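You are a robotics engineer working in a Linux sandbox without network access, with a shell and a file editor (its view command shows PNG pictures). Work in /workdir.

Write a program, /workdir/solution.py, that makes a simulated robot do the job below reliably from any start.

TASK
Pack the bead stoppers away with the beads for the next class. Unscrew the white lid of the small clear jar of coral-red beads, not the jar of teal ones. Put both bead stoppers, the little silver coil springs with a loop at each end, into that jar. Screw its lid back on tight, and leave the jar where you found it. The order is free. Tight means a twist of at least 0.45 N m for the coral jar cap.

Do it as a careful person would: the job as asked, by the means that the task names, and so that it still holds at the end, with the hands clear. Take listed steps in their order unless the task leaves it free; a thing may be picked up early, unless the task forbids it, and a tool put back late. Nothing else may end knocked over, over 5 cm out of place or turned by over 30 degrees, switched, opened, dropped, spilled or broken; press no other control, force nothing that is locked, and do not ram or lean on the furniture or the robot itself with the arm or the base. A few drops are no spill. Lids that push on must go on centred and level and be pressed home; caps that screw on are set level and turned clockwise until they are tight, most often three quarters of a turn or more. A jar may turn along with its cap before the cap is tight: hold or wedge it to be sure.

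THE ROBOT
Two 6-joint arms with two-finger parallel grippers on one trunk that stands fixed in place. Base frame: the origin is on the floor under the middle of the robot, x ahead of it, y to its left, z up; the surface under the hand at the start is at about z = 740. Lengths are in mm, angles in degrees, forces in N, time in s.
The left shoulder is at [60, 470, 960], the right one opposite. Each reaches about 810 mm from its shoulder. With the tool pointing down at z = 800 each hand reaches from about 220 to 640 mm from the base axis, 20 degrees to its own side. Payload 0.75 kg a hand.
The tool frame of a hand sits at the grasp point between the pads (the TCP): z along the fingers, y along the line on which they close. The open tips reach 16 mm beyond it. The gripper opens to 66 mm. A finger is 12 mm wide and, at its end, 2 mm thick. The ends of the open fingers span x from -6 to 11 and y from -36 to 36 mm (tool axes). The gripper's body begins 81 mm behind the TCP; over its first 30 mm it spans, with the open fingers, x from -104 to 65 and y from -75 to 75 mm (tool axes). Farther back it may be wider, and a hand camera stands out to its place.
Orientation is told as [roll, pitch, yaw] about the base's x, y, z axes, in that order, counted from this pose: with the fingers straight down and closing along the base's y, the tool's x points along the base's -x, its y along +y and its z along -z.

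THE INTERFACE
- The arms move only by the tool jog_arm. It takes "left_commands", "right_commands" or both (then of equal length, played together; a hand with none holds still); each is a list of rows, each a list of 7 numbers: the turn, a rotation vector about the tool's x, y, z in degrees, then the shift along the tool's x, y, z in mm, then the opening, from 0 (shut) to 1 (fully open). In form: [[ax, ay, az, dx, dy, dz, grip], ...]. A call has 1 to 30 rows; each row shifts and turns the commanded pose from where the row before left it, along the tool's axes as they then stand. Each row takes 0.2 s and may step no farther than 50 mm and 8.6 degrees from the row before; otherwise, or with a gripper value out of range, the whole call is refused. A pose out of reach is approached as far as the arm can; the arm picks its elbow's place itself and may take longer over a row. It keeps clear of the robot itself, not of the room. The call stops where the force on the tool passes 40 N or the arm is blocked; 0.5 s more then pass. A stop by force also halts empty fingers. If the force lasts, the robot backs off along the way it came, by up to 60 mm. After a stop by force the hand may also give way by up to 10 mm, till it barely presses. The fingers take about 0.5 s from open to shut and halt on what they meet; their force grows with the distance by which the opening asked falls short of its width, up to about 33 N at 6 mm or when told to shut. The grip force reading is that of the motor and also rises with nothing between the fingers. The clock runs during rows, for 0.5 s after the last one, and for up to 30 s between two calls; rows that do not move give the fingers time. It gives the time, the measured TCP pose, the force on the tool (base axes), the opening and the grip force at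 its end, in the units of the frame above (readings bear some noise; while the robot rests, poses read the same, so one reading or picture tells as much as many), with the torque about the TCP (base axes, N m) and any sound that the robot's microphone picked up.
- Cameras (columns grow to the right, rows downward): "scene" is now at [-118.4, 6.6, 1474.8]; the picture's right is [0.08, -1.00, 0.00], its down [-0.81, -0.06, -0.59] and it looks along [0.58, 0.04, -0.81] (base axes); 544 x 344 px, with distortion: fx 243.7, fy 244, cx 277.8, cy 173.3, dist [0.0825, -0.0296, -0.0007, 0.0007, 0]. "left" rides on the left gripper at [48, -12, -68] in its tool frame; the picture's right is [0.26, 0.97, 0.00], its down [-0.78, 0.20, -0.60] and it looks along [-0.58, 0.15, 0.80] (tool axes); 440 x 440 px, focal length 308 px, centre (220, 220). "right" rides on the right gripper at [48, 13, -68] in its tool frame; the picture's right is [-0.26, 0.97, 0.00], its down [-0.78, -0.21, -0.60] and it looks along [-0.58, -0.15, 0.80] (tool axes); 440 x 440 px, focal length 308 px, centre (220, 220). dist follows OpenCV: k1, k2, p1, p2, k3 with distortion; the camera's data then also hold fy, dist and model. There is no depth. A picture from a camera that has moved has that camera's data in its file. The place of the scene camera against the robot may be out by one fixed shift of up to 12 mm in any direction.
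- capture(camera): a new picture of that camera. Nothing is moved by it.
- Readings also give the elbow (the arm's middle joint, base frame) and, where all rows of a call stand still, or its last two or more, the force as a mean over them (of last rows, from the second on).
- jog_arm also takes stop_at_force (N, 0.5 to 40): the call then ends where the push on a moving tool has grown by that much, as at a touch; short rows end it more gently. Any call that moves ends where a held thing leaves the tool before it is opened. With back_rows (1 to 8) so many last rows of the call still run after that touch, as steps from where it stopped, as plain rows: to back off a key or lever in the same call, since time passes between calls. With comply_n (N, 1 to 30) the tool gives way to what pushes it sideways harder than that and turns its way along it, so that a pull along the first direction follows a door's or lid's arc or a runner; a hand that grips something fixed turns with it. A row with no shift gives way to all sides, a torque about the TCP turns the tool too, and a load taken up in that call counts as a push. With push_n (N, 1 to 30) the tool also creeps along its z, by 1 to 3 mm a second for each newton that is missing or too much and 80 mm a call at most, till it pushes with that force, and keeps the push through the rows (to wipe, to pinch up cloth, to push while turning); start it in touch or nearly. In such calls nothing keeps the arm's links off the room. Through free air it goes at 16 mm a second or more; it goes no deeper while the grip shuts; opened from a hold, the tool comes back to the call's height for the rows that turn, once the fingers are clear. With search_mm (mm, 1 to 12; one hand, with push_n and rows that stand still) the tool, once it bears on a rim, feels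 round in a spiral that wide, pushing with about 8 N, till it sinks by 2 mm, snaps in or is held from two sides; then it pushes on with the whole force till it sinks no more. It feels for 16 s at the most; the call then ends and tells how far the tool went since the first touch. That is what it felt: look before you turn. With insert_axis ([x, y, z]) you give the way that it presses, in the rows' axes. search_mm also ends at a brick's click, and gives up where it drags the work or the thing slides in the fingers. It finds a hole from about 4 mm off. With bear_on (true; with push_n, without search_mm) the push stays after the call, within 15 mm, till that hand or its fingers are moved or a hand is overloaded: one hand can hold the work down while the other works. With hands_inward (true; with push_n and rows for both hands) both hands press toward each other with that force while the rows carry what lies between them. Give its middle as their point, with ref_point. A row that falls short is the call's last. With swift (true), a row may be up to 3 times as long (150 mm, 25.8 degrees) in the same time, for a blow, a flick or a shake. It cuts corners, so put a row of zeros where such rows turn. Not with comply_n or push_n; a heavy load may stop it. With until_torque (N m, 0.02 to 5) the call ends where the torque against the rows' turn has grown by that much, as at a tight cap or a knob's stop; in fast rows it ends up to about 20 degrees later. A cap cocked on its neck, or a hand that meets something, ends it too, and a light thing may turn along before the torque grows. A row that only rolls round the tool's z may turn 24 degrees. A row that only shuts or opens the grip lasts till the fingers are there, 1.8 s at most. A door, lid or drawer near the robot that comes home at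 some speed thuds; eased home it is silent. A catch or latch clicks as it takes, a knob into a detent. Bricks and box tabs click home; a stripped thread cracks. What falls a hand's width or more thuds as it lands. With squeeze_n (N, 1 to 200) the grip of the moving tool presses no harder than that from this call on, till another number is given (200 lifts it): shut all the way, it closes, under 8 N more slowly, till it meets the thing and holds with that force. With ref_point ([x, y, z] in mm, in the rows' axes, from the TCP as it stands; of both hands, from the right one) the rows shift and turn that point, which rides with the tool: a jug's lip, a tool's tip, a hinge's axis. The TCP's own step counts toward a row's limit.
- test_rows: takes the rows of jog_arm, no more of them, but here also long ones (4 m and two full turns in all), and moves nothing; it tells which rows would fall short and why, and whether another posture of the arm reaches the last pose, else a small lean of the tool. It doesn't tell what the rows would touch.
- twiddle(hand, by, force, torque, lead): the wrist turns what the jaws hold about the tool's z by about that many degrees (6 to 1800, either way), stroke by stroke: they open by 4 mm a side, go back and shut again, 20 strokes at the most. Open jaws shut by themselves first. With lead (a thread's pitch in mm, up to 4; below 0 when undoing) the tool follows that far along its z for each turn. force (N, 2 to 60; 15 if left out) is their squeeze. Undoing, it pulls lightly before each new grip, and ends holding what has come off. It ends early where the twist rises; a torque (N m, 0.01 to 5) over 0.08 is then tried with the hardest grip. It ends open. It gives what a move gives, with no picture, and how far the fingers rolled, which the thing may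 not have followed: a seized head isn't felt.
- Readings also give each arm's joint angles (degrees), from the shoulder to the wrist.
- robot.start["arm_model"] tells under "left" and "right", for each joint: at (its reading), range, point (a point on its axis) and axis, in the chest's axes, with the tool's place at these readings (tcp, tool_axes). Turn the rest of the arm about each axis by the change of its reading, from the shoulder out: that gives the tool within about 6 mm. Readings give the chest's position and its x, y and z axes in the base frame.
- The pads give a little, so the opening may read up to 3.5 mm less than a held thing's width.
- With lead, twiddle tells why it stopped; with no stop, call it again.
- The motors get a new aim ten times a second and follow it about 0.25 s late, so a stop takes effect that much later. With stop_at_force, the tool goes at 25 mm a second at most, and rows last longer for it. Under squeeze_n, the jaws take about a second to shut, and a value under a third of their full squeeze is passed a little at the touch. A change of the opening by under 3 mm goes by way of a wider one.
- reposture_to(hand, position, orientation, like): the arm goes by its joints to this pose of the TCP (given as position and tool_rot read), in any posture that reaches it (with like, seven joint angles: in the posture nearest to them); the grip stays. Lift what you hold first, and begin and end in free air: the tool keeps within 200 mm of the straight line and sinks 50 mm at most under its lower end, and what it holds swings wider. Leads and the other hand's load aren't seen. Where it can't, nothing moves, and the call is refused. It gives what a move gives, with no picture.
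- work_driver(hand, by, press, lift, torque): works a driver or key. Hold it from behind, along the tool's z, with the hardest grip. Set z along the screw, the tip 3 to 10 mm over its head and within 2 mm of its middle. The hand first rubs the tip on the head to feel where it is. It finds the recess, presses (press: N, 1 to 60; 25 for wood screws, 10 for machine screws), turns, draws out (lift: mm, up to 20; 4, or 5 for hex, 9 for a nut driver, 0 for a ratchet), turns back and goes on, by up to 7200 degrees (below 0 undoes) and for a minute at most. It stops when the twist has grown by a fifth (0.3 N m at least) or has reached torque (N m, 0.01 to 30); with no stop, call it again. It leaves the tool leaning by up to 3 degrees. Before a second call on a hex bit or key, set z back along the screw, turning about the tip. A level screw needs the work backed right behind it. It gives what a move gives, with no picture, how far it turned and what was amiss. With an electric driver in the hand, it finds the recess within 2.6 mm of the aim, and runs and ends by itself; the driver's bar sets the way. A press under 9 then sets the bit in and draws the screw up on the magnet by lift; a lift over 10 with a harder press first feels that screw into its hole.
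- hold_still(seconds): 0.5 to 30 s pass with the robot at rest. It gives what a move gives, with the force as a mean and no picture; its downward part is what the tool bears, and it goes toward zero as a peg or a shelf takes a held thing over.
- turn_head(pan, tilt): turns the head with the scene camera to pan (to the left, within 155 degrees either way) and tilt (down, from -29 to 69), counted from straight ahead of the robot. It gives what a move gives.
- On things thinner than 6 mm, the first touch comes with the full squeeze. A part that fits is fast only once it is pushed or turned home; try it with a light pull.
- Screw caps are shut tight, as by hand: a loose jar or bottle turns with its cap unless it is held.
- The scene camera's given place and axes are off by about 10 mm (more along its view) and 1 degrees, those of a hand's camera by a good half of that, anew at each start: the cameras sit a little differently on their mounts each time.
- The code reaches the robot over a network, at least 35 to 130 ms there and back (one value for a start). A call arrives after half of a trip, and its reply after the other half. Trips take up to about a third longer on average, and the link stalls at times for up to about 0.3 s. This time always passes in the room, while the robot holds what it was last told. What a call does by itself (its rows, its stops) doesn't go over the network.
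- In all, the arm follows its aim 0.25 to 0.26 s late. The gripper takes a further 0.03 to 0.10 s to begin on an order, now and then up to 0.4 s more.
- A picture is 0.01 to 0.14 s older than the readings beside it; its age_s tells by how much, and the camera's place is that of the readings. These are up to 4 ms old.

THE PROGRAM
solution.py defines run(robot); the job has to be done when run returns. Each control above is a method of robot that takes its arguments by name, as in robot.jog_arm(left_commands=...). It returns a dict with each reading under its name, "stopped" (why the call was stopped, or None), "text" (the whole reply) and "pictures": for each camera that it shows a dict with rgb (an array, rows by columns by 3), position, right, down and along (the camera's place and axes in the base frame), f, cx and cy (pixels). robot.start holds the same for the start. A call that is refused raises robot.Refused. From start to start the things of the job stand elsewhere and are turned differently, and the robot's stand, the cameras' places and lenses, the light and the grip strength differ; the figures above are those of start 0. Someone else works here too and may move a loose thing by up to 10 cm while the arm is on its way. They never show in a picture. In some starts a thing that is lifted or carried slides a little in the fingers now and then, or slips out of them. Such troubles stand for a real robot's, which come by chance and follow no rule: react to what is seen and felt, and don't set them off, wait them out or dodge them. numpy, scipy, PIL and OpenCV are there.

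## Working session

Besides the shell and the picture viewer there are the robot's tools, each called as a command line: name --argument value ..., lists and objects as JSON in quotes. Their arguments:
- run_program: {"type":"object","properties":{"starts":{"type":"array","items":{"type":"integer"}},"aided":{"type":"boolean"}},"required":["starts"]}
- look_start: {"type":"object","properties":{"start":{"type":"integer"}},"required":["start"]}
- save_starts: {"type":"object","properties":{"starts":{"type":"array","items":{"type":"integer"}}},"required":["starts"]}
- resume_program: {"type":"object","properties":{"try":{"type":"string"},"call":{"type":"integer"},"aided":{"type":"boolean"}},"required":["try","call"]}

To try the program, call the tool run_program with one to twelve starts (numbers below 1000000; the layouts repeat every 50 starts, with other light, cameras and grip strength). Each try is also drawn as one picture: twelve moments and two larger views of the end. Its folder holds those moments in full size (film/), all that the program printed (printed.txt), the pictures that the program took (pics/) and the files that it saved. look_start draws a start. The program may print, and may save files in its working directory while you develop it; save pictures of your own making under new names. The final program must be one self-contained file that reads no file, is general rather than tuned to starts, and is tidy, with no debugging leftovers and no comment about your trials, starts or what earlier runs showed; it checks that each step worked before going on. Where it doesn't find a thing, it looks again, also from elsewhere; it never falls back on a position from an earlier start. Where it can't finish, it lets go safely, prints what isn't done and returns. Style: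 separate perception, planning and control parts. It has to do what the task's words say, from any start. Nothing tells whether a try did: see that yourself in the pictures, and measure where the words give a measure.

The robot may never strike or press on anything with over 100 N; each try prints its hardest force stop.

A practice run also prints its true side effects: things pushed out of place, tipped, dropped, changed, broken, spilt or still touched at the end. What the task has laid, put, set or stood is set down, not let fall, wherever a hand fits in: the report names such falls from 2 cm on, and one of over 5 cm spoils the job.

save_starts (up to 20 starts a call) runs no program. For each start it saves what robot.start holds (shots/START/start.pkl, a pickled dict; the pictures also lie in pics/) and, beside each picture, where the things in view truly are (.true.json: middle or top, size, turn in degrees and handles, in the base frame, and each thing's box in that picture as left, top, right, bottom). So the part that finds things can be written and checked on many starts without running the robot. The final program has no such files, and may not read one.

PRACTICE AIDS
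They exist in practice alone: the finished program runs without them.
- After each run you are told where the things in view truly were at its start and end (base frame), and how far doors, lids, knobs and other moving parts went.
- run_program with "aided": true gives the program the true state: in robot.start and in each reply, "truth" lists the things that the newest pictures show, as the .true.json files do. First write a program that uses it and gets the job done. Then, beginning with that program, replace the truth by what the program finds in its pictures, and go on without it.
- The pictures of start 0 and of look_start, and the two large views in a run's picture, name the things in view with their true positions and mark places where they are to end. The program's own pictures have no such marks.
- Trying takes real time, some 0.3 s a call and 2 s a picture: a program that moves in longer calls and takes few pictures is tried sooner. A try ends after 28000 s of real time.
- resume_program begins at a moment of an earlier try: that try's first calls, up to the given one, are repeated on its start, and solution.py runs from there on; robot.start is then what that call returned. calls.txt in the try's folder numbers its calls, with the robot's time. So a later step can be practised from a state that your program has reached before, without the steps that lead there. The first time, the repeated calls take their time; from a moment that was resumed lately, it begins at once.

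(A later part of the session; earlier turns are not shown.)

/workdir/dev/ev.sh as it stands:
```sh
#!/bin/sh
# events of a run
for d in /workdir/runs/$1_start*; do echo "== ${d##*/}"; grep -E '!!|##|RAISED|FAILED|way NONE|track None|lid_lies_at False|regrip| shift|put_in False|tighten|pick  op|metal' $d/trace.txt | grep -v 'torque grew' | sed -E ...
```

run_program --starts '[153,154,155,156,157,158,159,160,161,162]' --aided true

```text
start 153: the program ran to its end; ended at 311 s after 176 calls; force stops 0; side effects: none; picture: runs/050_start153/film.png
truly, at the start (base frame, mm): coral bead jar middle [350.0, -150.0, 836.0], turned -90.0 degrees; spring bead stopper middle [283.0, 146.0, 745.0], turned -80.0 degrees; spring bead stopper middle [382.0, 174.0, 745.0], turned -154.0 degrees; coral jar cap middle [350.0, -150.0, 869.0], turned -90.0 degrees; acrylic block middle [350.0, -150.0, 770.0], turned -90.0 degrees; oval resin pendant middle [530.0, -170.0, 742.0], turned -90.0 degrees; round resin pendant middle [530.0, -110.0, 742.0], turned -90.0 degrees; silver signet ring middle [500.0, 10.0, 744.0], turned -90.0 degrees; silver band ring middle [500.0, 50.0, 742.0], turned -90.0 degrees; hand mirror middle [585.0, -315.0, 746.0], turned 0.0 degrees; repair dish middle [540.0, 160.0, 752.0], turned -90.0 degrees
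truly, at the end (base frame, mm): coral bead jar middle [349.0, -150.0, 836.0], turned -89.0 degrees; spring bead stopper middle [345.0, -139.0, 836.0], turned 103.0 degrees; spring bead stopper middle [341.0, -157.0, 835.0], turned -20.0 degrees; coral jar cap middle [349.0, -150.0, 869.0], turned -23.0 degrees; acrylic block middle [350.0, -150.0, 770.0], turned -90.0 degrees; oval resin pendant middle [530.0, -170.0, 742.0], turned -90.0 degrees; round resin pendant middle [530.0, -110.0, 742.0], turned -90.0 degrees; silver bangle middle [570.0, 30.0, 743.0], turned -90.0 degrees; repair dish middle [540.0, 160.0, 752.0], turned -90.0 degrees; hand mirror middle [585.0, -315.0, 746.0], turned 0.0 degrees; bead dish middle [515.0, 310.0, 757.0], turned -90.0 degrees
truly, parts that move: turntable key slides from 0 (shut) to 2 (open) mm: -0 at the start, -0 to -0 on the way, -0 at the end; lamp timer key slides from 0 (shut) to 2 (open) mm: -0 at the start, -0 to -0 on the way, -0 at the end; bead scale tare button slides from 0 (shut) to 2 (open) mm: -0 at the start, -0 to -0 on the way, -0 at the end; cleaner lid turns from 0 (shut) to 100 (open) degrees: -0 at the start, -0 to -0 on the way, -0 at the end; lamp tray slides from 0 (shut) to 100 (open) mm: 0 at the start, 0 to 0 on the way, 0 at the end; cleaner start key slides from 0 (shut) to 2 (open) mm: -0 at the start, -0 to -0 on the way, -0 at the end; turntable plate turns from 0 (shut) to 360 (open) degrees: -0 at the start, -0 to -0 on the way, -0 at the end
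Both stoppers are in the jar and its lid is tight.

start 154: the program ran to its end; ended at 299 s after 185 calls; force stops 0; side effects: none; picture: runs/050_start154/film.png
truly, at the start (base frame, mm): coral bead jar middle [450.0, -150.0, 836.0], turned -90.0 degrees; spring bead stopper middle [474.0, 100.0, 745.0], turned -90.0 degrees; spring bead stopper middle [527.0, 52.0, 745.0], turned -24.0 degrees; coral jar cap middle [450.0, -150.0, 869.0], turned -90.0 degrees; acrylic block middle [450.0, -150.0, 770.0], turned -90.0 degrees; silver band ring middle [600.0, 50.0, 742.0], turned -90.0 degrees
truly, at the end (base frame, mm): coral bead jar middle [450.0, -149.0, 836.0], turned -84.0 degrees; spring bead stopper middle [452.0, -144.0, 839.0], turned -69.0 degrees; spring bead stopper middle [446.0, -155.0, 835.0], turned -47.0 degrees; coral jar cap middle [450.0, -149.0, 869.0], turned -29.0 degrees; acrylic block middle [450.0, -150.0, 770.0], turned -90.0 degrees; oval resin pendant middle [630.0, -170.0, 742.0], turned -90.0 degrees; round resin pendant middle [630.0, -110.0, 742.0], turned -90.0 degrees; tool drawer middle [504.0, 92.0, 637.0], slid to 0.0 (shut 0.0, open 340.0); silver bangle middle [670.0, 30.0, 743.0], turned -90.0 degrees; repair dish middle [640.0, 160.0, 752.0], turned -90.0 degrees; hand mirror middle [685.0, -315.0, 746.0], turned 0.0 degrees; packing drawer middle [504.0, -437.0, 637.0], slid to 0.0 (shut 0.0, open 340.0); bead dish middle [615.0, 310.0, 757.0], turned -90.0 degrees
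truly, parts that move: bead scale tare button slides from 0 (shut) to 2 (open) mm: -0 at the start, -0 to -0 on the way, -0 at the end; tool drawer slides from 0 (shut) to 340 (open) mm: 0 at the start, 0 to 0 on the way, 0 at the end; cleaner start key slides from 0 (shut) to 2 (open) mm: -0 at the start, -0 to -0 on the way, -0 at the end; packing drawer slides from 0 (shut) to 340 (open) mm: 0 at the start, 0 to 0 on the way, 0 at the end; lamp timer key slides from 0 (shut) to 2 (open) mm: -0 at the start, -0 to -0 on the way, -0 at the end; lamp tray slides from 0 (shut) to 100 (open) mm: 0 at the start, 0 to 0 on the way, 0 at the end; 10 dollar key slides from 0 (shut) to 2 (open) mm: -0 at the start, -0 to -0 on the way, -0 at the end; 25 dollar key slides from 0 (shut) to 2 (open) mm: -0 at the start, -0 to -0 on the way, -0 at the end
Both stoppers are in the jar and its lid is tight.

start 155: the program ran to its end; ended at 277 s after 165 calls; force stops 0; side effects: none; picture: runs/050_start155/film.png
truly, at the start (base frame, mm): coral bead jar middle [350.0, -150.0, 836.0], turned -90.0 degrees; spring bead stopper middle [286.0, 129.0, 745.0], turned -122.0 degrees; spring bead stopper middle [423.0, 85.0, 745.0], turned -12.0 degrees; coral jar cap middle [350.0, -150.0, 869.0], turned -90.0 degrees; acrylic block middle [350.0, -150.0, 770.0], turned -90.0 degrees; oval resin pendant middle [530.0, -170.0, 742.0], turned -90.0 degrees; silver band ring middle [500.0, 50.0, 742.0], turned -90.0 degrees; silver signet ring middle [500.0, 10.0, 744.0], turned -90.0 degrees; round resin pendant middle [530.0, -110.0, 742.0], turned -90.0 degrees; repair dish middle [540.0, 160.0, 752.0], turned -90.0 degrees; silver bangle middle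 [570.0, 30.0, 743.0], turned -90.0 degrees
truly, at the end (base frame, mm): coral bead jar middle [351.0, -150.0, 836.0], turned -90.0 degrees; spring bead stopper middle [347.0, -155.0, 840.0], turned -147.0 degrees; spring bead stopper middle [344.0, -141.0, 837.0], turned 129.0 degrees; coral jar cap middle [351.0, -150.0, 869.0], turned -26.0 degrees; acrylic block middle [350.0, -150.0, 770.0], turned -90.0 degrees; oval resin pendant middle [530.0, -170.0, 742.0], turned -90.0 degrees; round resin pendant middle [530.0, -110.0, 742.0], turned -90.0 degrees; silver bangle middle [570.0, 30.0, 743.0], turned -90.0 degrees; repair dish middle [540.0, 160.0, 752.0], turned -90.0 degrees; hand mirror middle [585.0, -315.0, 746.0], turned 0.0 degrees; cleaner start key middle [664.0, 94.0, 783.0], slid to -0.0 (shut 0.0, open 2.0); lamp timer key middle [760.0, -160.0, 826.0], slid to -0.0 (shut 0.0, open 2.0); bead dish middle [515.0, 310.0, 757.0], turned -90.0 degrees
truly, parts that move: turntable key slides from 0 (shut) to 2 (open) mm: -0 at the start, -0 to -0 on the way, -0 at the end; 50 dollar key slides from 0 (shut) to 2 (open) mm: -0 at the start, -0 to -0 on the way, -0 at the end; bead scale tare button slides from 0 (shut) to 2 (open) mm: -0 at the start, -0 to -0 on the way, -0 at the end; lamp timer key slides from 0 (shut) to 2 (open) mm: -0 at the start, -0 to -0 on the way, -0 at the end; lamp tray slides from 0 (shut) to 100 (open) mm: 0 at the start, 0 to 0 on the way, 0 at the end; cleaner start key slides from 0 (shut) to 2 (open) mm: -0 at the start, -0 to -0 on the way, -0 at the end
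Both stoppers are in the jar and its lid is tight.

start 156: the program ran to its end; ended at 293 s after 178 calls; force stops 0; side effects: none; picture: runs/050_start156/film.png
truly, at the start (base frame, mm): coral bead jar middle [400.0, -200.0, 836.0], turned -90.0 degrees; spring bead stopper middle [305.0, -9.0, 745.0], turned 21.0 degrees; spring bead stopper middle [416.0, 97.0, 745.0], turned 84.0 degrees; coral jar cap middle [400.0, -200.0, 869.0], turned -90.0 degrees; acrylic block middle [400.0, -200.0, 770.0], turned -90.0 degrees; silver band ring middle [550.0, 0.0, 742.0], turned -90.0 degrees; silver signet ring middle [550.0, -40.0, 744.0], turned -90.0 degrees; repair dish middle [590.0, 110.0, 752.0], turned -90.0 degrees
truly, at the end (base frame, mm): coral bead jar middle [401.0, -199.0, 836.0], turned -89.0 degrees; spring bead stopper middle [389.0, -208.0, 833.0], turned -67.0 degrees; spring bead stopper middle [406.0, -202.0, 840.0], turned 131.0 degrees; coral jar cap middle [401.0, -199.0, 869.0], turned -25.0 degrees; acrylic block middle [400.0, -200.0, 770.0], turned -90.0 degrees; oval resin pendant middle [580.0, -220.0, 742.0], turned -90.0 degrees; round resin pendant middle [580.0, -160.0, 742.0], turned -90.0 degrees; tool drawer middle [454.0, 42.0, 637.0], slid to 0.0 (shut 0.0, open 340.0); silver bangle middle [620.0, -20.0, 743.0], turned -90.0 degrees; repair dish middle [590.0, 110.0, 752.0], turned -90.0 degrees; hand mirror middle [635.0, -365.0, 746.0], turned 0.0 degrees; bead dish middle [565.0, 260.0, 757.0], turned -90.0 degrees; packing drawer middle [454.0, -487.0, 637.0], slid to 0.0 (shut 0.0, open 340.0)
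truly, parts that move: tool drawer slides from 0 (shut) to 340 (open) mm: 0 at the start, 0 to 0 on the way, 0 at the end; cleaner start key slides from 0 (shut) to 2 (open) mm: -0 at the start, -0 to -0 on the way, -0 at the end; packing drawer slides from 0 (shut) to 340 (open) mm: 0 at the start, 0 to 0 on the way, 0 at the end; lamp timer key slides from 0 (shut) to 2 (open) mm: -0 at the start, -0 to -0 on the way, -0 at the end; lamp tray slides from 0 (shut) to 100 (open) mm: 0 at the start, 0 to 0 on the way, 0 at the end; turntable key slides from 0 (shut) to 2 (open) mm: -0 at the start, -0 to -0 on the way, -0 at the end; turntable plate turns from 0 (shut) to 360 (open) degrees: -0 at the start, -0 to -0 on the way, -0 at the end
Both stoppers are in the jar and its lid is tight.

start 157: the program ran to its end; ended at 299 s after 176 calls; force stops 0; side effects: none; picture: runs/050_start157/film.png
truly, at the start (base frame, mm): coral bead jar middle [350.0, -100.0, 836.0], turned -90.0 degrees; spring bead stopper middle [342.0, 193.0, 745.0], turned -175.0 degrees; spring bead stopper middle [407.0, 224.0, 745.0], turned -70.0 degrees; coral jar cap middle [350.0, -100.0, 869.0], turned -90.0 degrees; acrylic block middle [350.0, -100.0, 770.0], turned -90.0 degrees; repair dish middle [540.0, 210.0, 752.0], turned -90.0 degrees; bead dish middle [515.0, 360.0, 757.0], turned -90.0 degrees; silver signet ring middle [500.0, 60.0, 744.0], turned -90.0 degrees; teal jar cap middle [600.0, 400.0, 809.0], turned -90.0 degrees; silver bangle middle [570.0, 80.0, 743.0], turned -90.0 degrees; oval resin pendant middle [530.0, -120.0, 742.0], turned -90.0 degrees; round resin pendant middle [530.0, -60.0, 742.0], turned -90.0 degrees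; cleaner start key middle [664.0, 144.0, 783.0], slid to -0.0 (shut 0.0, open 2.0); teal bead jar middle [600.0, 400.0, 776.0], turned -90.0 degrees; purple bracelet middle [570.0, 555.0, 852.0], turned -90.0 degrees
truly, at the end (base frame, mm): coral bead jar middle [350.0, -101.0, 836.0], turned -91.0 degrees; spring bead stopper middle [354.0, -103.0, 836.0], turned 120.0 degrees; spring bead stopper middle [339.0, -111.0, 835.0], turned -48.0 degrees; coral jar cap middle [350.0, -101.0, 869.0], turned -26.0 degrees; acrylic block middle [350.0, -100.0, 770.0], turned -90.0 degrees; oval resin pendant middle [530.0, -120.0, 742.0], turned -90.0 degrees; round resin pendant middle [530.0, -60.0, 742.0], turned -90.0 degrees; silver bangle middle [570.0, 80.0, 743.0], turned -90.0 degrees; repair dish middle [540.0, 210.0, 752.0], turned -90.0 degrees; hand mirror middle [585.0, -265.0, 746.0], turned 0.0 degrees; bead dish middle [515.0, 360.0, 757.0], turned -90.0 degrees
truly, parts that move: cleaner start key slides from 0 (shut) to 2 (open) mm: -0 at the start, -0 to -0 on the way, -0 at the end; turntable key slides from 0 (shut) to 2 (open) mm: -0 at the start, -0 to -0 on the way, -0 at the end; 25 dollar key slides from 0 (shut) to 2 (open) mm: -0 at the start, -0 to -0 on the way, -0 at the end; lamp timer key slides from 0 (shut) to 2 (open) mm: -0 at the start, -0 to -0 on the way, -0 at the end; bead scale tare button slides from 0 (shut) to 2 (open) mm: -0 at the start, -0 to -0 on the way, -0 at the end; 10 dollar key slides from 0 (shut) to 2 (open) mm: -0 at the start, -0 to -0 on the way, -0 at the end; lamp tray slides from 0 (shut) to 100 (open) mm: 0 at the start, 0 to 0 on the way, 0 at the end; turntable plate turns from 0 (shut) to 360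 (open) degrees: -0 at the start, -0 to -0 on the way, -0 at the end
Both stoppers are in the jar and its lid is tight.

start 158: the program ran to its end; ended at 370 s after 215 calls; force stops 0; side effects: none; picture: runs/050_start158/film.png
truly, at the start (base frame, mm): coral bead jar middle [450.0, -200.0, 836.0], turned -90.0 degrees; spring bead stopper middle [368.0, 5.0, 745.0], turned -147.0 degrees; spring bead stopper middle [539.0, 114.0, 745.0], turned -126.0 degrees; coral jar cap middle [450.0, -200.0, 869.0], turned -90.0 degrees; acrylic block middle [450.0, -200.0, 770.0], turned -90.0 degrees; oval resin pendant middle [630.0, -220.0, 742.0], turned -90.0 degrees; round resin pendant middle [630.0, -160.0, 742.0], turned -90.0 degrees; silver signet ring middle [600.0, -40.0, 744.0], turned -90.0 degrees
truly, at the end (base frame, mm): coral bead jar middle [451.0, -199.0, 836.0], turned -89.0 degrees; spring bead stopper middle [458.0, -204.0, 835.0], turned 75.0 degrees; spring bead stopper middle [441.0, -201.0, 839.0], turned -127.0 degrees; coral jar cap middle [451.0, -199.0, 869.0], turned -17.0 degrees; acrylic block middle [450.0, -200.0, 770.0], turned -90.0 degrees; silver signet ring middle [600.0, -40.0, 744.0], turned -90.0 degrees; oval resin pendant middle [630.0, -220.0, 742.0], turned -90.0 degrees; round resin pendant middle [630.0, -160.0, 742.0], turned -90.0 degrees; silver band ring middle [600.0, 0.0, 742.0], turned -90.0 degrees; tool drawer middle [504.0, 42.0, 637.0], slid to 0.0 (shut 0.0, open 340.0); silver bangle middle [670.0, -20.0, 743.0], turned -90.0 degrees; repair dish middle [640.0, 110.0, 752.0], turned -90.0 degrees; hand mirror middle [685.0, -365.0, 746.0], turned 0.0 degrees; cleaner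 start key middle [764.0, 44.0, 783.0], slid to -0.0 (shut 0.0, open 2.0); packing drawer middle [504.0, -487.0, 637.0], slid to 0.0 (shut 0.0, open 340.0); bead dish middle [615.0, 260.0, 757.0], turned -90.0 degrees
truly, parts that move: packing drawer slides from 0 (shut) to 340 (open) mm: 0 at the start, 0 to 0 on the way, 0 at the end; tool drawer slides from 0 (shut) to 340 (open) mm: 0 at the start, 0 to 0 on the way, 0 at the end; cleaner start key slides from 0 (shut) to 2 (open) mm: -0 at the start, -0 to -0 on the way, -0 at the end; lamp timer key slides from 0 (shut) to 2 (open) mm: -0 at the start, -0 to -0 on the way, -0 at the end; lamp tray slides from 0 (shut) to 100 (open) mm: 0 at the start, 0 to 0 on the way, 0 at the end; turntable key slides from 0 (shut) to 2 (open) mm: -0 at the start, -0 to -0 on the way, -0 at the end; bead scale tare button slides from 0 (shut) to 2 (open) mm: -0 at the start, -0 to -0 on the way, -0 at the end
Both stoppers are in the jar and its lid is tight.

start 159: the program ran to its end; ended at 344 s after 211 calls; force stops 0; side effects: none; picture: runs/050_start159/film.png
truly, at the start (base frame, mm): coral bead jar middle [400.0, -150.0, 836.0], turned -90.0 degrees; spring bead stopper middle [373.0, 159.0, 745.0], turned -7.0 degrees; spring bead stopper middle [455.0, 160.0, 745.0], turned -15.0 degrees; coral jar cap middle [400.0, -150.0, 869.0], turned -90.0 degrees; acrylic block middle [400.0, -150.0, 770.0], turned -90.0 degrees; round resin pendant middle [580.0, -110.0, 742.0], turned -90.0 degrees; oval resin pendant middle [580.0, -170.0, 742.0], turned -90.0 degrees; silver signet ring middle [550.0, 10.0, 744.0], turned -90.0 degrees; silver band ring middle [550.0, 50.0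, 742.0], turned -90.0 degrees
truly, at the end (base frame, mm): coral bead jar middle [402.0, -149.0, 836.0], turned -89.0 degrees; spring bead stopper middle [410.0, -146.0, 837.0], turned 108.0 degrees; spring bead stopper middle [401.0, -153.0, 835.0], turned -67.0 degrees; coral jar cap middle [402.0, -149.0, 869.0], turned -29.0 degrees; acrylic block middle [400.0, -150.0, 770.0], turned -90.0 degrees; oval resin pendant middle [580.0, -170.0, 742.0], turned -90.0 degrees; round resin pendant middle [580.0, -110.0, 742.0], turned -90.0 degrees; tool drawer middle [454.0, 92.0, 637.0], slid to 0.0 (shut 0.0, open 340.0); silver bangle middle [620.0, 30.0, 743.0], turned -90.0 degrees; repair dish middle [590.0, 160.0, 752.0], turned -90.0 degrees; hand mirror middle [635.0, -315.0, 746.0], turned 0.0 degrees; bead dish middle [565.0, 310.0, 757.0], turned -90.0 degrees; packing drawer middle [454.0, -437.0, 637.0], slid to 0.0 (shut 0.0, open 340.0)
truly, parts that move: packing drawer slides from 0 (shut) to 340 (open) mm: 0 at the start, 0 to 0 on the way, 0 at the end; turntable key slides from 0 (shut) to 2 (open) mm: -0 at the start, -0 to -0 on the way, -0 at the end; tool drawer slides from 0 (shut) to 340 (open) mm: 0 at the start, 0 to 0 on the way, 0 at the end; bead scale tare button slides from 0 (shut) to 2 (open) mm: -0 at the start, -0 to -0 on the way, -0 at the end; lamp timer key slides from 0 (shut) to 2 (open) mm: -0 at the start, -0 to -0 on the way, -0 at the end; lamp tray slides from 0 (shut) to 100 (open) mm: 0 at the start, 0 to 0 on the way, 0 at the end; cleaner start key slides from 0 (shut) to 2 (open) mm: -0 at the start, -0 to -0 on the way, -0 at the end; 10 dollar key slides from 0 (shut) to 2 (open) mm: -0 at the start, -0 to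 -0 on the way, -0 at the end
Both stoppers are in the jar and its lid is tight.

start 160: the program ran to its end; ended at 305 s after 184 calls; force stops 0; side effects: none; picture: runs/050_start160/film.png
truly, at the start (base frame, mm): coral bead jar middle [400.0, -150.0, 836.0], turned -90.0 degrees; spring bead stopper middle [428.0, 42.0, 745.0], turned 76.0 degrees; spring bead stopper middle [468.0, 32.0, 745.0], turned 105.0 degrees; coral jar cap middle [400.0, -150.0, 869.0], turned -90.0 degrees; acrylic block middle [400.0, -150.0, 770.0], turned -90.0 degrees; silver band ring middle [550.0, 50.0, 742.0], turned -90.0 degrees; silver signet ring middle [550.0, 10.0, 744.0], turned -90.0 degrees; repair dish middle [590.0, 160.0, 752.0], turned -90.0 degrees
truly, at the end (base frame, mm): coral bead jar middle [398.0, -150.0, 836.0], turned -87.0 degrees; spring bead stopper middle [399.0, -154.0, 836.0], turned 109.0 degrees; spring bead stopper middle [410.0, -144.0, 841.0], turned 118.0 degrees; coral jar cap middle [398.0, -150.0, 869.0], turned -25.0 degrees; acrylic block middle [400.0, -150.0, 770.0], turned -90.0 degrees; oval resin pendant middle [580.0, -170.0, 742.0], turned -90.0 degrees; round resin pendant middle [580.0, -110.0, 742.0], turned -90.0 degrees; tool drawer middle [454.0, 92.0, 637.0], slid to 0.0 (shut 0.0, open 340.0); silver bangle middle [620.0, 30.0, 743.0], turned -90.0 degrees; repair dish middle [590.0, 160.0, 752.0], turned -90.0 degrees; hand mirror middle [635.0, -315.0, 746.0], turned 0.0 degrees; packing drawer middle [454.0, -437.0, 637.0], slid to 0.0 (shut 0.0, open 340.0); bead dish middle [565.0, 310.0, 757.0], turned -90.0 degrees
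truly, parts that move: tool drawer slides from 0 (shut) to 340 (open) mm: 0 at the start, 0 to 0 on the way, 0 at the end; packing drawer slides from 0 (shut) to 340 (open) mm: 0 at the start, 0 to 0 on the way, 0 at the end; bead scale tare button slides from 0 (shut) to 2 (open) mm: -0 at the start, -0 to -0 on the way, -0 at the end; lamp timer key slides from 0 (shut) to 2 (open) mm: -0 at the start, -0 to -0 on the way, -0 at the end; lamp tray slides from 0 (shut) to 100 (open) mm: 0 at the start, 0 to 0 on the way, 0 at the end; cleaner start key slides from 0 (shut) to 2 (open) mm: -0 at the start, -0 to -0 on the way, -0 at the end; turntable plate turns from 0 (shut) to 360 (open) degrees: -0 at the start, -0 to -0 on the way, -0 at the end; turntable key slides from 0 (shut) to 2 (open) mm: -0 at the start, -0 to -0 on the way, -0 at the end
Both stoppers are in the jar and its lid is tight.

start 161: the program ran to its end; ended at 295 s after 175 calls; force stops 0; side effects: none; picture: runs/050_start161/film.png
truly, at the start (base frame, mm): coral bead jar middle [400.0, -150.0, 836.0], turned -90.0 degrees; spring bead stopper middle [275.0, 61.0, 745.0], turned -76.0 degrees; spring bead stopper middle [439.0, 105.0, 745.0], turned -30.0 degrees; coral jar cap middle [400.0, -150.0, 869.0], turned -90.0 degrees; acrylic block middle [400.0, -150.0, 770.0], turned -90.0 degrees; oval resin pendant middle [580.0, -170.0, 742.0], turned -90.0 degrees; round resin pendant middle [580.0, -110.0, 742.0], turned -90.0 degrees; silver band ring middle [550.0, 50.0, 742.0], turned -90.0 degrees; silver signet ring middle [550.0, 10.0, 744.0], turned -90.0 degrees
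truly, at the end (base frame, mm): coral bead jar middle [401.0, -149.0, 836.0], turned -89.0 degrees; spring bead stopper middle [395.0, -156.0, 842.0], turned -85.0 degrees; spring bead stopper middle [401.0, -136.0, 834.0], turned 53.0 degrees; coral jar cap middle [401.0, -149.0, 869.0], turned -28.0 degrees; acrylic block middle [400.0, -150.0, 770.0], turned -90.0 degrees; oval resin pendant middle [580.0, -170.0, 742.0], turned -90.0 degrees; round resin pendant middle [580.0, -110.0, 742.0], turned -90.0 degrees; tool drawer middle [454.0, 92.0, 637.0], slid to 0.0 (shut 0.0, open 340.0); silver bangle middle [620.0, 30.0, 743.0], turned -90.0 degrees; repair dish middle [590.0, 160.0, 752.0], turned -90.0 degrees; hand mirror middle [635.0, -315.0, 746.0], turned 0.0 degrees; packing drawer middle [454.0, -437.0, 637.0], slid to 0.0 (shut 0.0, open 340.0); bead dish middle [565.0, 310.0, 757.0], turned -90.0 degrees
truly, parts that move: bead scale tare button slides from 0 (shut) to 2 (open) mm: -0 at the start, -0 to -0 on the way, -0 at the end; packing drawer slides from 0 (shut) to 340 (open) mm: 0 at the start, 0 to 0 on the way, 0 at the end; 10 dollar key slides from 0 (shut) to 2 (open) mm: -0 at the start, -0 to -0 on the way, -0 at the end; 25 dollar key slides from 0 (shut) to 2 (open) mm: -0 at the start, -0 to -0 on the way, -0 at the end; tool drawer slides from 0 (shut) to 340 (open) mm: 0 at the start, 0 to 0 on the way, 0 at the end; lamp timer key slides from 0 (shut) to 2 (open) mm: -0 at the start, -0 to -0 on the way, -0 at the end; lamp tray slides from 0 (shut) to 100 (open) mm: 0 at the start, 0 to 0 on the way, 0 at the end; cleaner start key slides from 0 (shut) to 2 (open) mm: -0 at the start, -0 to -0 on the way, -0 at the end
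Both stoppers are in the jar and its lid is tight.

start 162: the program ran to its end; ended at 311 s after 182 calls; force stops 0; side effects: none; picture: runs/050_start162/film.png
truly, at the start (base frame, mm): coral bead jar middle [400.0, -150.0, 836.0], turned -90.0 degrees; spring bead stopper middle [308.0, 176.0, 745.0], turned 69.0 degrees; spring bead stopper middle [414.0, 117.0, 745.0], turned 151.0 degrees; coral jar cap middle [400.0, -150.0, 869.0], turned -90.0 degrees; acrylic block middle [400.0, -150.0, 770.0], turned -90.0 degrees; round resin pendant middle [580.0, -110.0, 742.0], turned -90.0 degrees; oval resin pendant middle [580.0, -170.0, 742.0], turned -90.0 degrees; silver signet ring middle [550.0, 10.0, 744.0], turned -90.0 degrees; silver band ring middle [550.0, 50.0, 742.0], turned -90.0 degrees; repair dish middle [590.0, 160.0, 752.0], turned -90.0 degrees
truly, at the end (base frame, mm): coral bead jar middle [395.0, -155.0, 836.0], turned -86.0 degrees; spring bead stopper middle [388.0, -161.0, 836.0], turned 131.0 degrees; spring bead stopper middle [399.0, -157.0, 835.0], turned 133.0 degrees; coral jar cap middle [395.0, -155.0, 869.0], turned -10.0 degrees; acrylic block middle [400.0, -150.0, 770.0], turned -90.0 degrees; silver signet ring middle [550.0, 10.0, 744.0], turned -90.0 degrees; oval resin pendant middle [580.0, -170.0, 742.0], turned -90.0 degrees; round resin pendant middle [580.0, -110.0, 742.0], turned -90.0 degrees; tool drawer middle [454.0, 92.0, 637.0], slid to 0.0 (shut 0.0, open 340.0); silver bangle middle [620.0, 30.0, 743.0], turned -90.0 degrees; repair dish middle [590.0, 160.0, 752.0], turned -90.0 degrees; hand mirror middle [635.0, -315.0, 746.0], turned 0.0 degrees; packing drawer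 middle [454.0, -437.0, 637.0], slid to 0.0 (shut 0.0, open 340.0); bead dish middle [565.0, 310.0, 757.0], turned -90.0 degrees
truly, parts that move: bead scale tare button slides from 0 (shut) to 2 (open) mm: -0 at the start, -0 to -0 on the way, -0 at the end; packing drawer slides from 0 (shut) to 340 (open) mm: 0 at the start, 0 to 0 on the way, 0 at the end; turntable key slides from 0 (shut) to 2 (open) mm: -0 at the start, -0 to -0 on the way, -0 at the end; tool drawer slides from 0 (shut) to 340 (open) mm: 0 at the start, 0 to 0 on the way, 0 at the end; 10 dollar key slides from 0 (shut) to 2 (open) mm: -0 at the start, -0 to -0 on the way, -0 at the end; lamp timer key slides from 0 (shut) to 2 (open) mm: -0 at the start, -0 to -0 on the way, -0 at the end; lamp tray slides from 0 (shut) to 100 (open) mm: 0 at the start, 0 to 0 on the way, 0 at the end; cleaner start key slides from 0 (shut) to 2 (open) mm: -0 at the start, -0 to -0 on the way, -0 at the end
Both stoppers are in the jar and its lid is tight.
```

```bash
cd /workdir; dev/ev.sh 050 170; grep -h "low way" runs/050_*/trace.txt | awk '{printf "%s/%s ", $3,$6}'; echo; grep -vE "twist|settle|track|check_lid" runs/050_start162/trace.txt | cut -c1-200 | tail -32
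```

```text
== 050_start153
288 tighten 0.34 v37  
295 tighten 0.77 v38  
metal 148 240
== 050_start154
   ## left opening 53.3 -> 52.2 at 82.1 pos [444.2, -143.9, 831.5]
   l settle<1.5 n4 miss[-1.3  2.2 -3.7] q[53.6 60. ] FAILED
   l settle<1.4 n4 miss[ 0.4 -1.9  5. ] q[52.9 59.5] FAILED
278 tighten 0.31 v37  
287 tighten 0.77 v38  
metal 252 270
== 050_start155
258 tighten 0.37 v36  
265 tighten 0.78 v37  
metal 173 279
== 050_start156
264 tighten 0.34 v36  
280 tighten 0.81 v37  
metal 240 275
== 050_start157
   track None None v20
121 pick  v20  ead jar[350, -101, 836]y-90t0 jar cap[500, -297, 907]y-152t1 stopper[328, 268, 745]y-166t0 stopper[407, 224, 745]y-70t0
276 tighten 0.30 v39  
286 tighten 0.78 v40  
metal 249 259
== 050_start158
52 shift  v6  
   ## right opening 57.2 -> 56.3 at 133.4 pos [527.5, -418.3, 913.1]
324 tighten 0.34 v39  
333 tighten 0.77 v40  
361 shift  v43  
metal 212 198
== 050_start159
   !! left 191.3 stopped in row 14 (left hand): the held thing left the tool F[6.9, -9.2, 0.9] T[0.21, 0.26, -0.02] q[54.7 38.7 74.5  6.7 50.8  9.8]
   ## left opening 14.2 -> 0.0 at 191.3 pos [371.6, -1.8, 847.3]
199 put_in False v28  
   l settle<1.5 n4 miss[-2.   2.7 -3.3] q[55.5 55.3] FAILED
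321 tighten 0.38 v45  
331 tighten 0.78 v46  
metal 315 2 269
== 050_start160
   track None None v18
112 pick  v18  ead jar[399, -149, 836]y-87t0 jar cap[515, -368, 902]y-154t1 stopper[468, 32, 745]y105t0
   l settle<1.4 n4 miss[-0.4  0.9 -3.5] q[56.8 53.7] FAILED
281 tighten 0.31 v38  
291 tighten 0.79 v39  
metal 256 206
== 050_start161
270 tighten 0.34 v37  
282 tighten 0.78 v38  
metal 206 242
== 050_start162
   ## right opening 59.1 -> 56.9 at 98.2 pos [510.7, -365.2, 911.8]
286 tighten 0.33 v38  
297 tighten 0.78 v39  
metal 201 198
17/72 18/69 15/51 16/62 17/43 17/52 15/55 15/55 20/37 15/37 16/57 18/57 17/62 17/65 12/40 16/50 11/35 16/50 16/63 16/41 17/50 
   low way 17 rows clearance 50 [303.2 171.9 803. ]
211 inspect  [ 385.9 -161.6  816.5] op 14.2/56.4 v29 drift[-0.9 -3.7  0. ] ead jar[399, -154, 836]y-85t0 jar cap[513, -367, 907]y-136t1 stopper[360, -88, 921]y122t27 stopper[402, -156, 835]y135t23
223 put_in True op 21.3/56.4 v29  
226 inspect  [ 386.  -161.8  816.5] op 66.1/56.4 v30 drift[-0.9 -3.9  0. ] ead jar[399, -154, 836]y-85t0 jar cap[513, -367, 908]y-136t1 stopper[391, -161, 837]y133t43 stopper[402, -156, 835]y136t21
226 metal 198.65 op 66.1/56.4 v30  
226 pack False op 66.1/56.4 v30  
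232 inspect  [ 386.1 -161.7  816.5] op 66.1/56.4 v31 drift[-0.7 -3.8  0. ] ead jar[399, -154, 836]y-85t0 jar cap[513, -367, 908]y-136t1 stopper[391, -161, 837]y133t43 stopper[402, -156, 835]y136t21
244 centre_by_beads [ 377.6 -164.2  870.4] op 66.1/56.4 v32  
249 clasp  op 52.0/56.4 v32  
249 centre_by_beads [ 377.4 -165.4  870.2] op 52.0/56.4 v33  
249 note_seat  op 52.0/56.4 v33  
249 hold_open  op 52.0/56.4 v33  
253 lid_in_hand lid[1.  0.  8.7] ax[0.8 0.7] s1.00 op 52.0/56.4 v34  ead jar[397, -155, 836]y-85t0 jar cap[398, -157, 896]y-105t1 stopper[389, -161, 837]y133t39 stopper[400, -157, 835]y135t20
255 lid_over_seat lid[ 377.1 -165.5  881.2] ax[-0. -0.] s0.00 lid[ 378.3 -165.8  888.3] ax[-1.1  0.6] s0.88 op 52.0/56.4 v35  ead jar[397, -155, 836]y-85t0 jar cap[398, -155, 888]y-105t1 stopper[389, 
265 lid_over_seat lid[ 376.9 -165.6  881.5] ax[ 0.  -0.1] s0.00 lid[ 377.  -165.3  881.2] ax[-0.2 -0.2] s0.87 op 52.0/56.4 v36  ead jar[397, -155, 836]y-85t0 jar cap[397, -155, 880]y-105t0 stopper[389
265 line_up_lid [-0.  -0.3  0.3] op 52.0/56.4 v36  
269 lid_over_seat lid[ 376.9 -165.6  873.8] ax[-0.1 -0.2] s0.00 lid[ 376.9 -165.7  873.3] ax[-0.2 -0.4] s0.86 op 52.0/56.4 v37  ead jar[397, -155, 836]y-85t0 jar cap[397, -155, 873]y-105t0 stopper[389
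269 lid_lies_at True op 52.0/56.4 v37  
269 lower_lid True op 52.0/56.4 v37  
269 lid_in_hand lid[1.  0.  8.7] ax[0.9 0.8] s0.99 op 52.0/56.4 v38  ead jar[397, -155, 836]y-85t0 jar cap[397, -155, 872]y-105t0 stopper[389, -161, 836]y133t38 stopper[400, -156, 835]y134t20
269 seat_lid  op 52.0/56.4 v38  
   !! right 282.6 stopped in row 18 (right hand): the torque grew by the amount asked; the commanded pose is F[-4.2, -2.5, -1.4] T[0.06, -0.25, -0.1] q[42.9 25.  90.3  1.8 62.3 89.7]
286 tighten 0.33 op 52.0/56.4 v38  
286 lid_over_seat lid[ 375.1 -166.   870.6] ax[-0.5 -0.3] s0.00 lid[ 375.2 -166.3  870.7] ax[-0.4 -0.7] s0.95 op 52.0/56.4 v39  ead jar[395, -155, 836]y-86t1 jar cap[395, -156, 870]y1t1 stopper[388, -
286 lid_lies_at True op 52.0/56.4 v39  
297 tighten 0.78 op 52.0/56.4 v39  
297 screw_on True op 52.0/56.4 v39  
306 see_lid lid[ 393.8 -151.4  870. ] ax[-0.7  0.3] s0.97 op 66.0/66.2 v40  
310 put_home  op 66.0/66.2 v40  
310 close  op 66.0/66.2 v40  
310 do  op 66.0/66.2 v40  
310 wind_down  op 66.0/66.2 v40  
```

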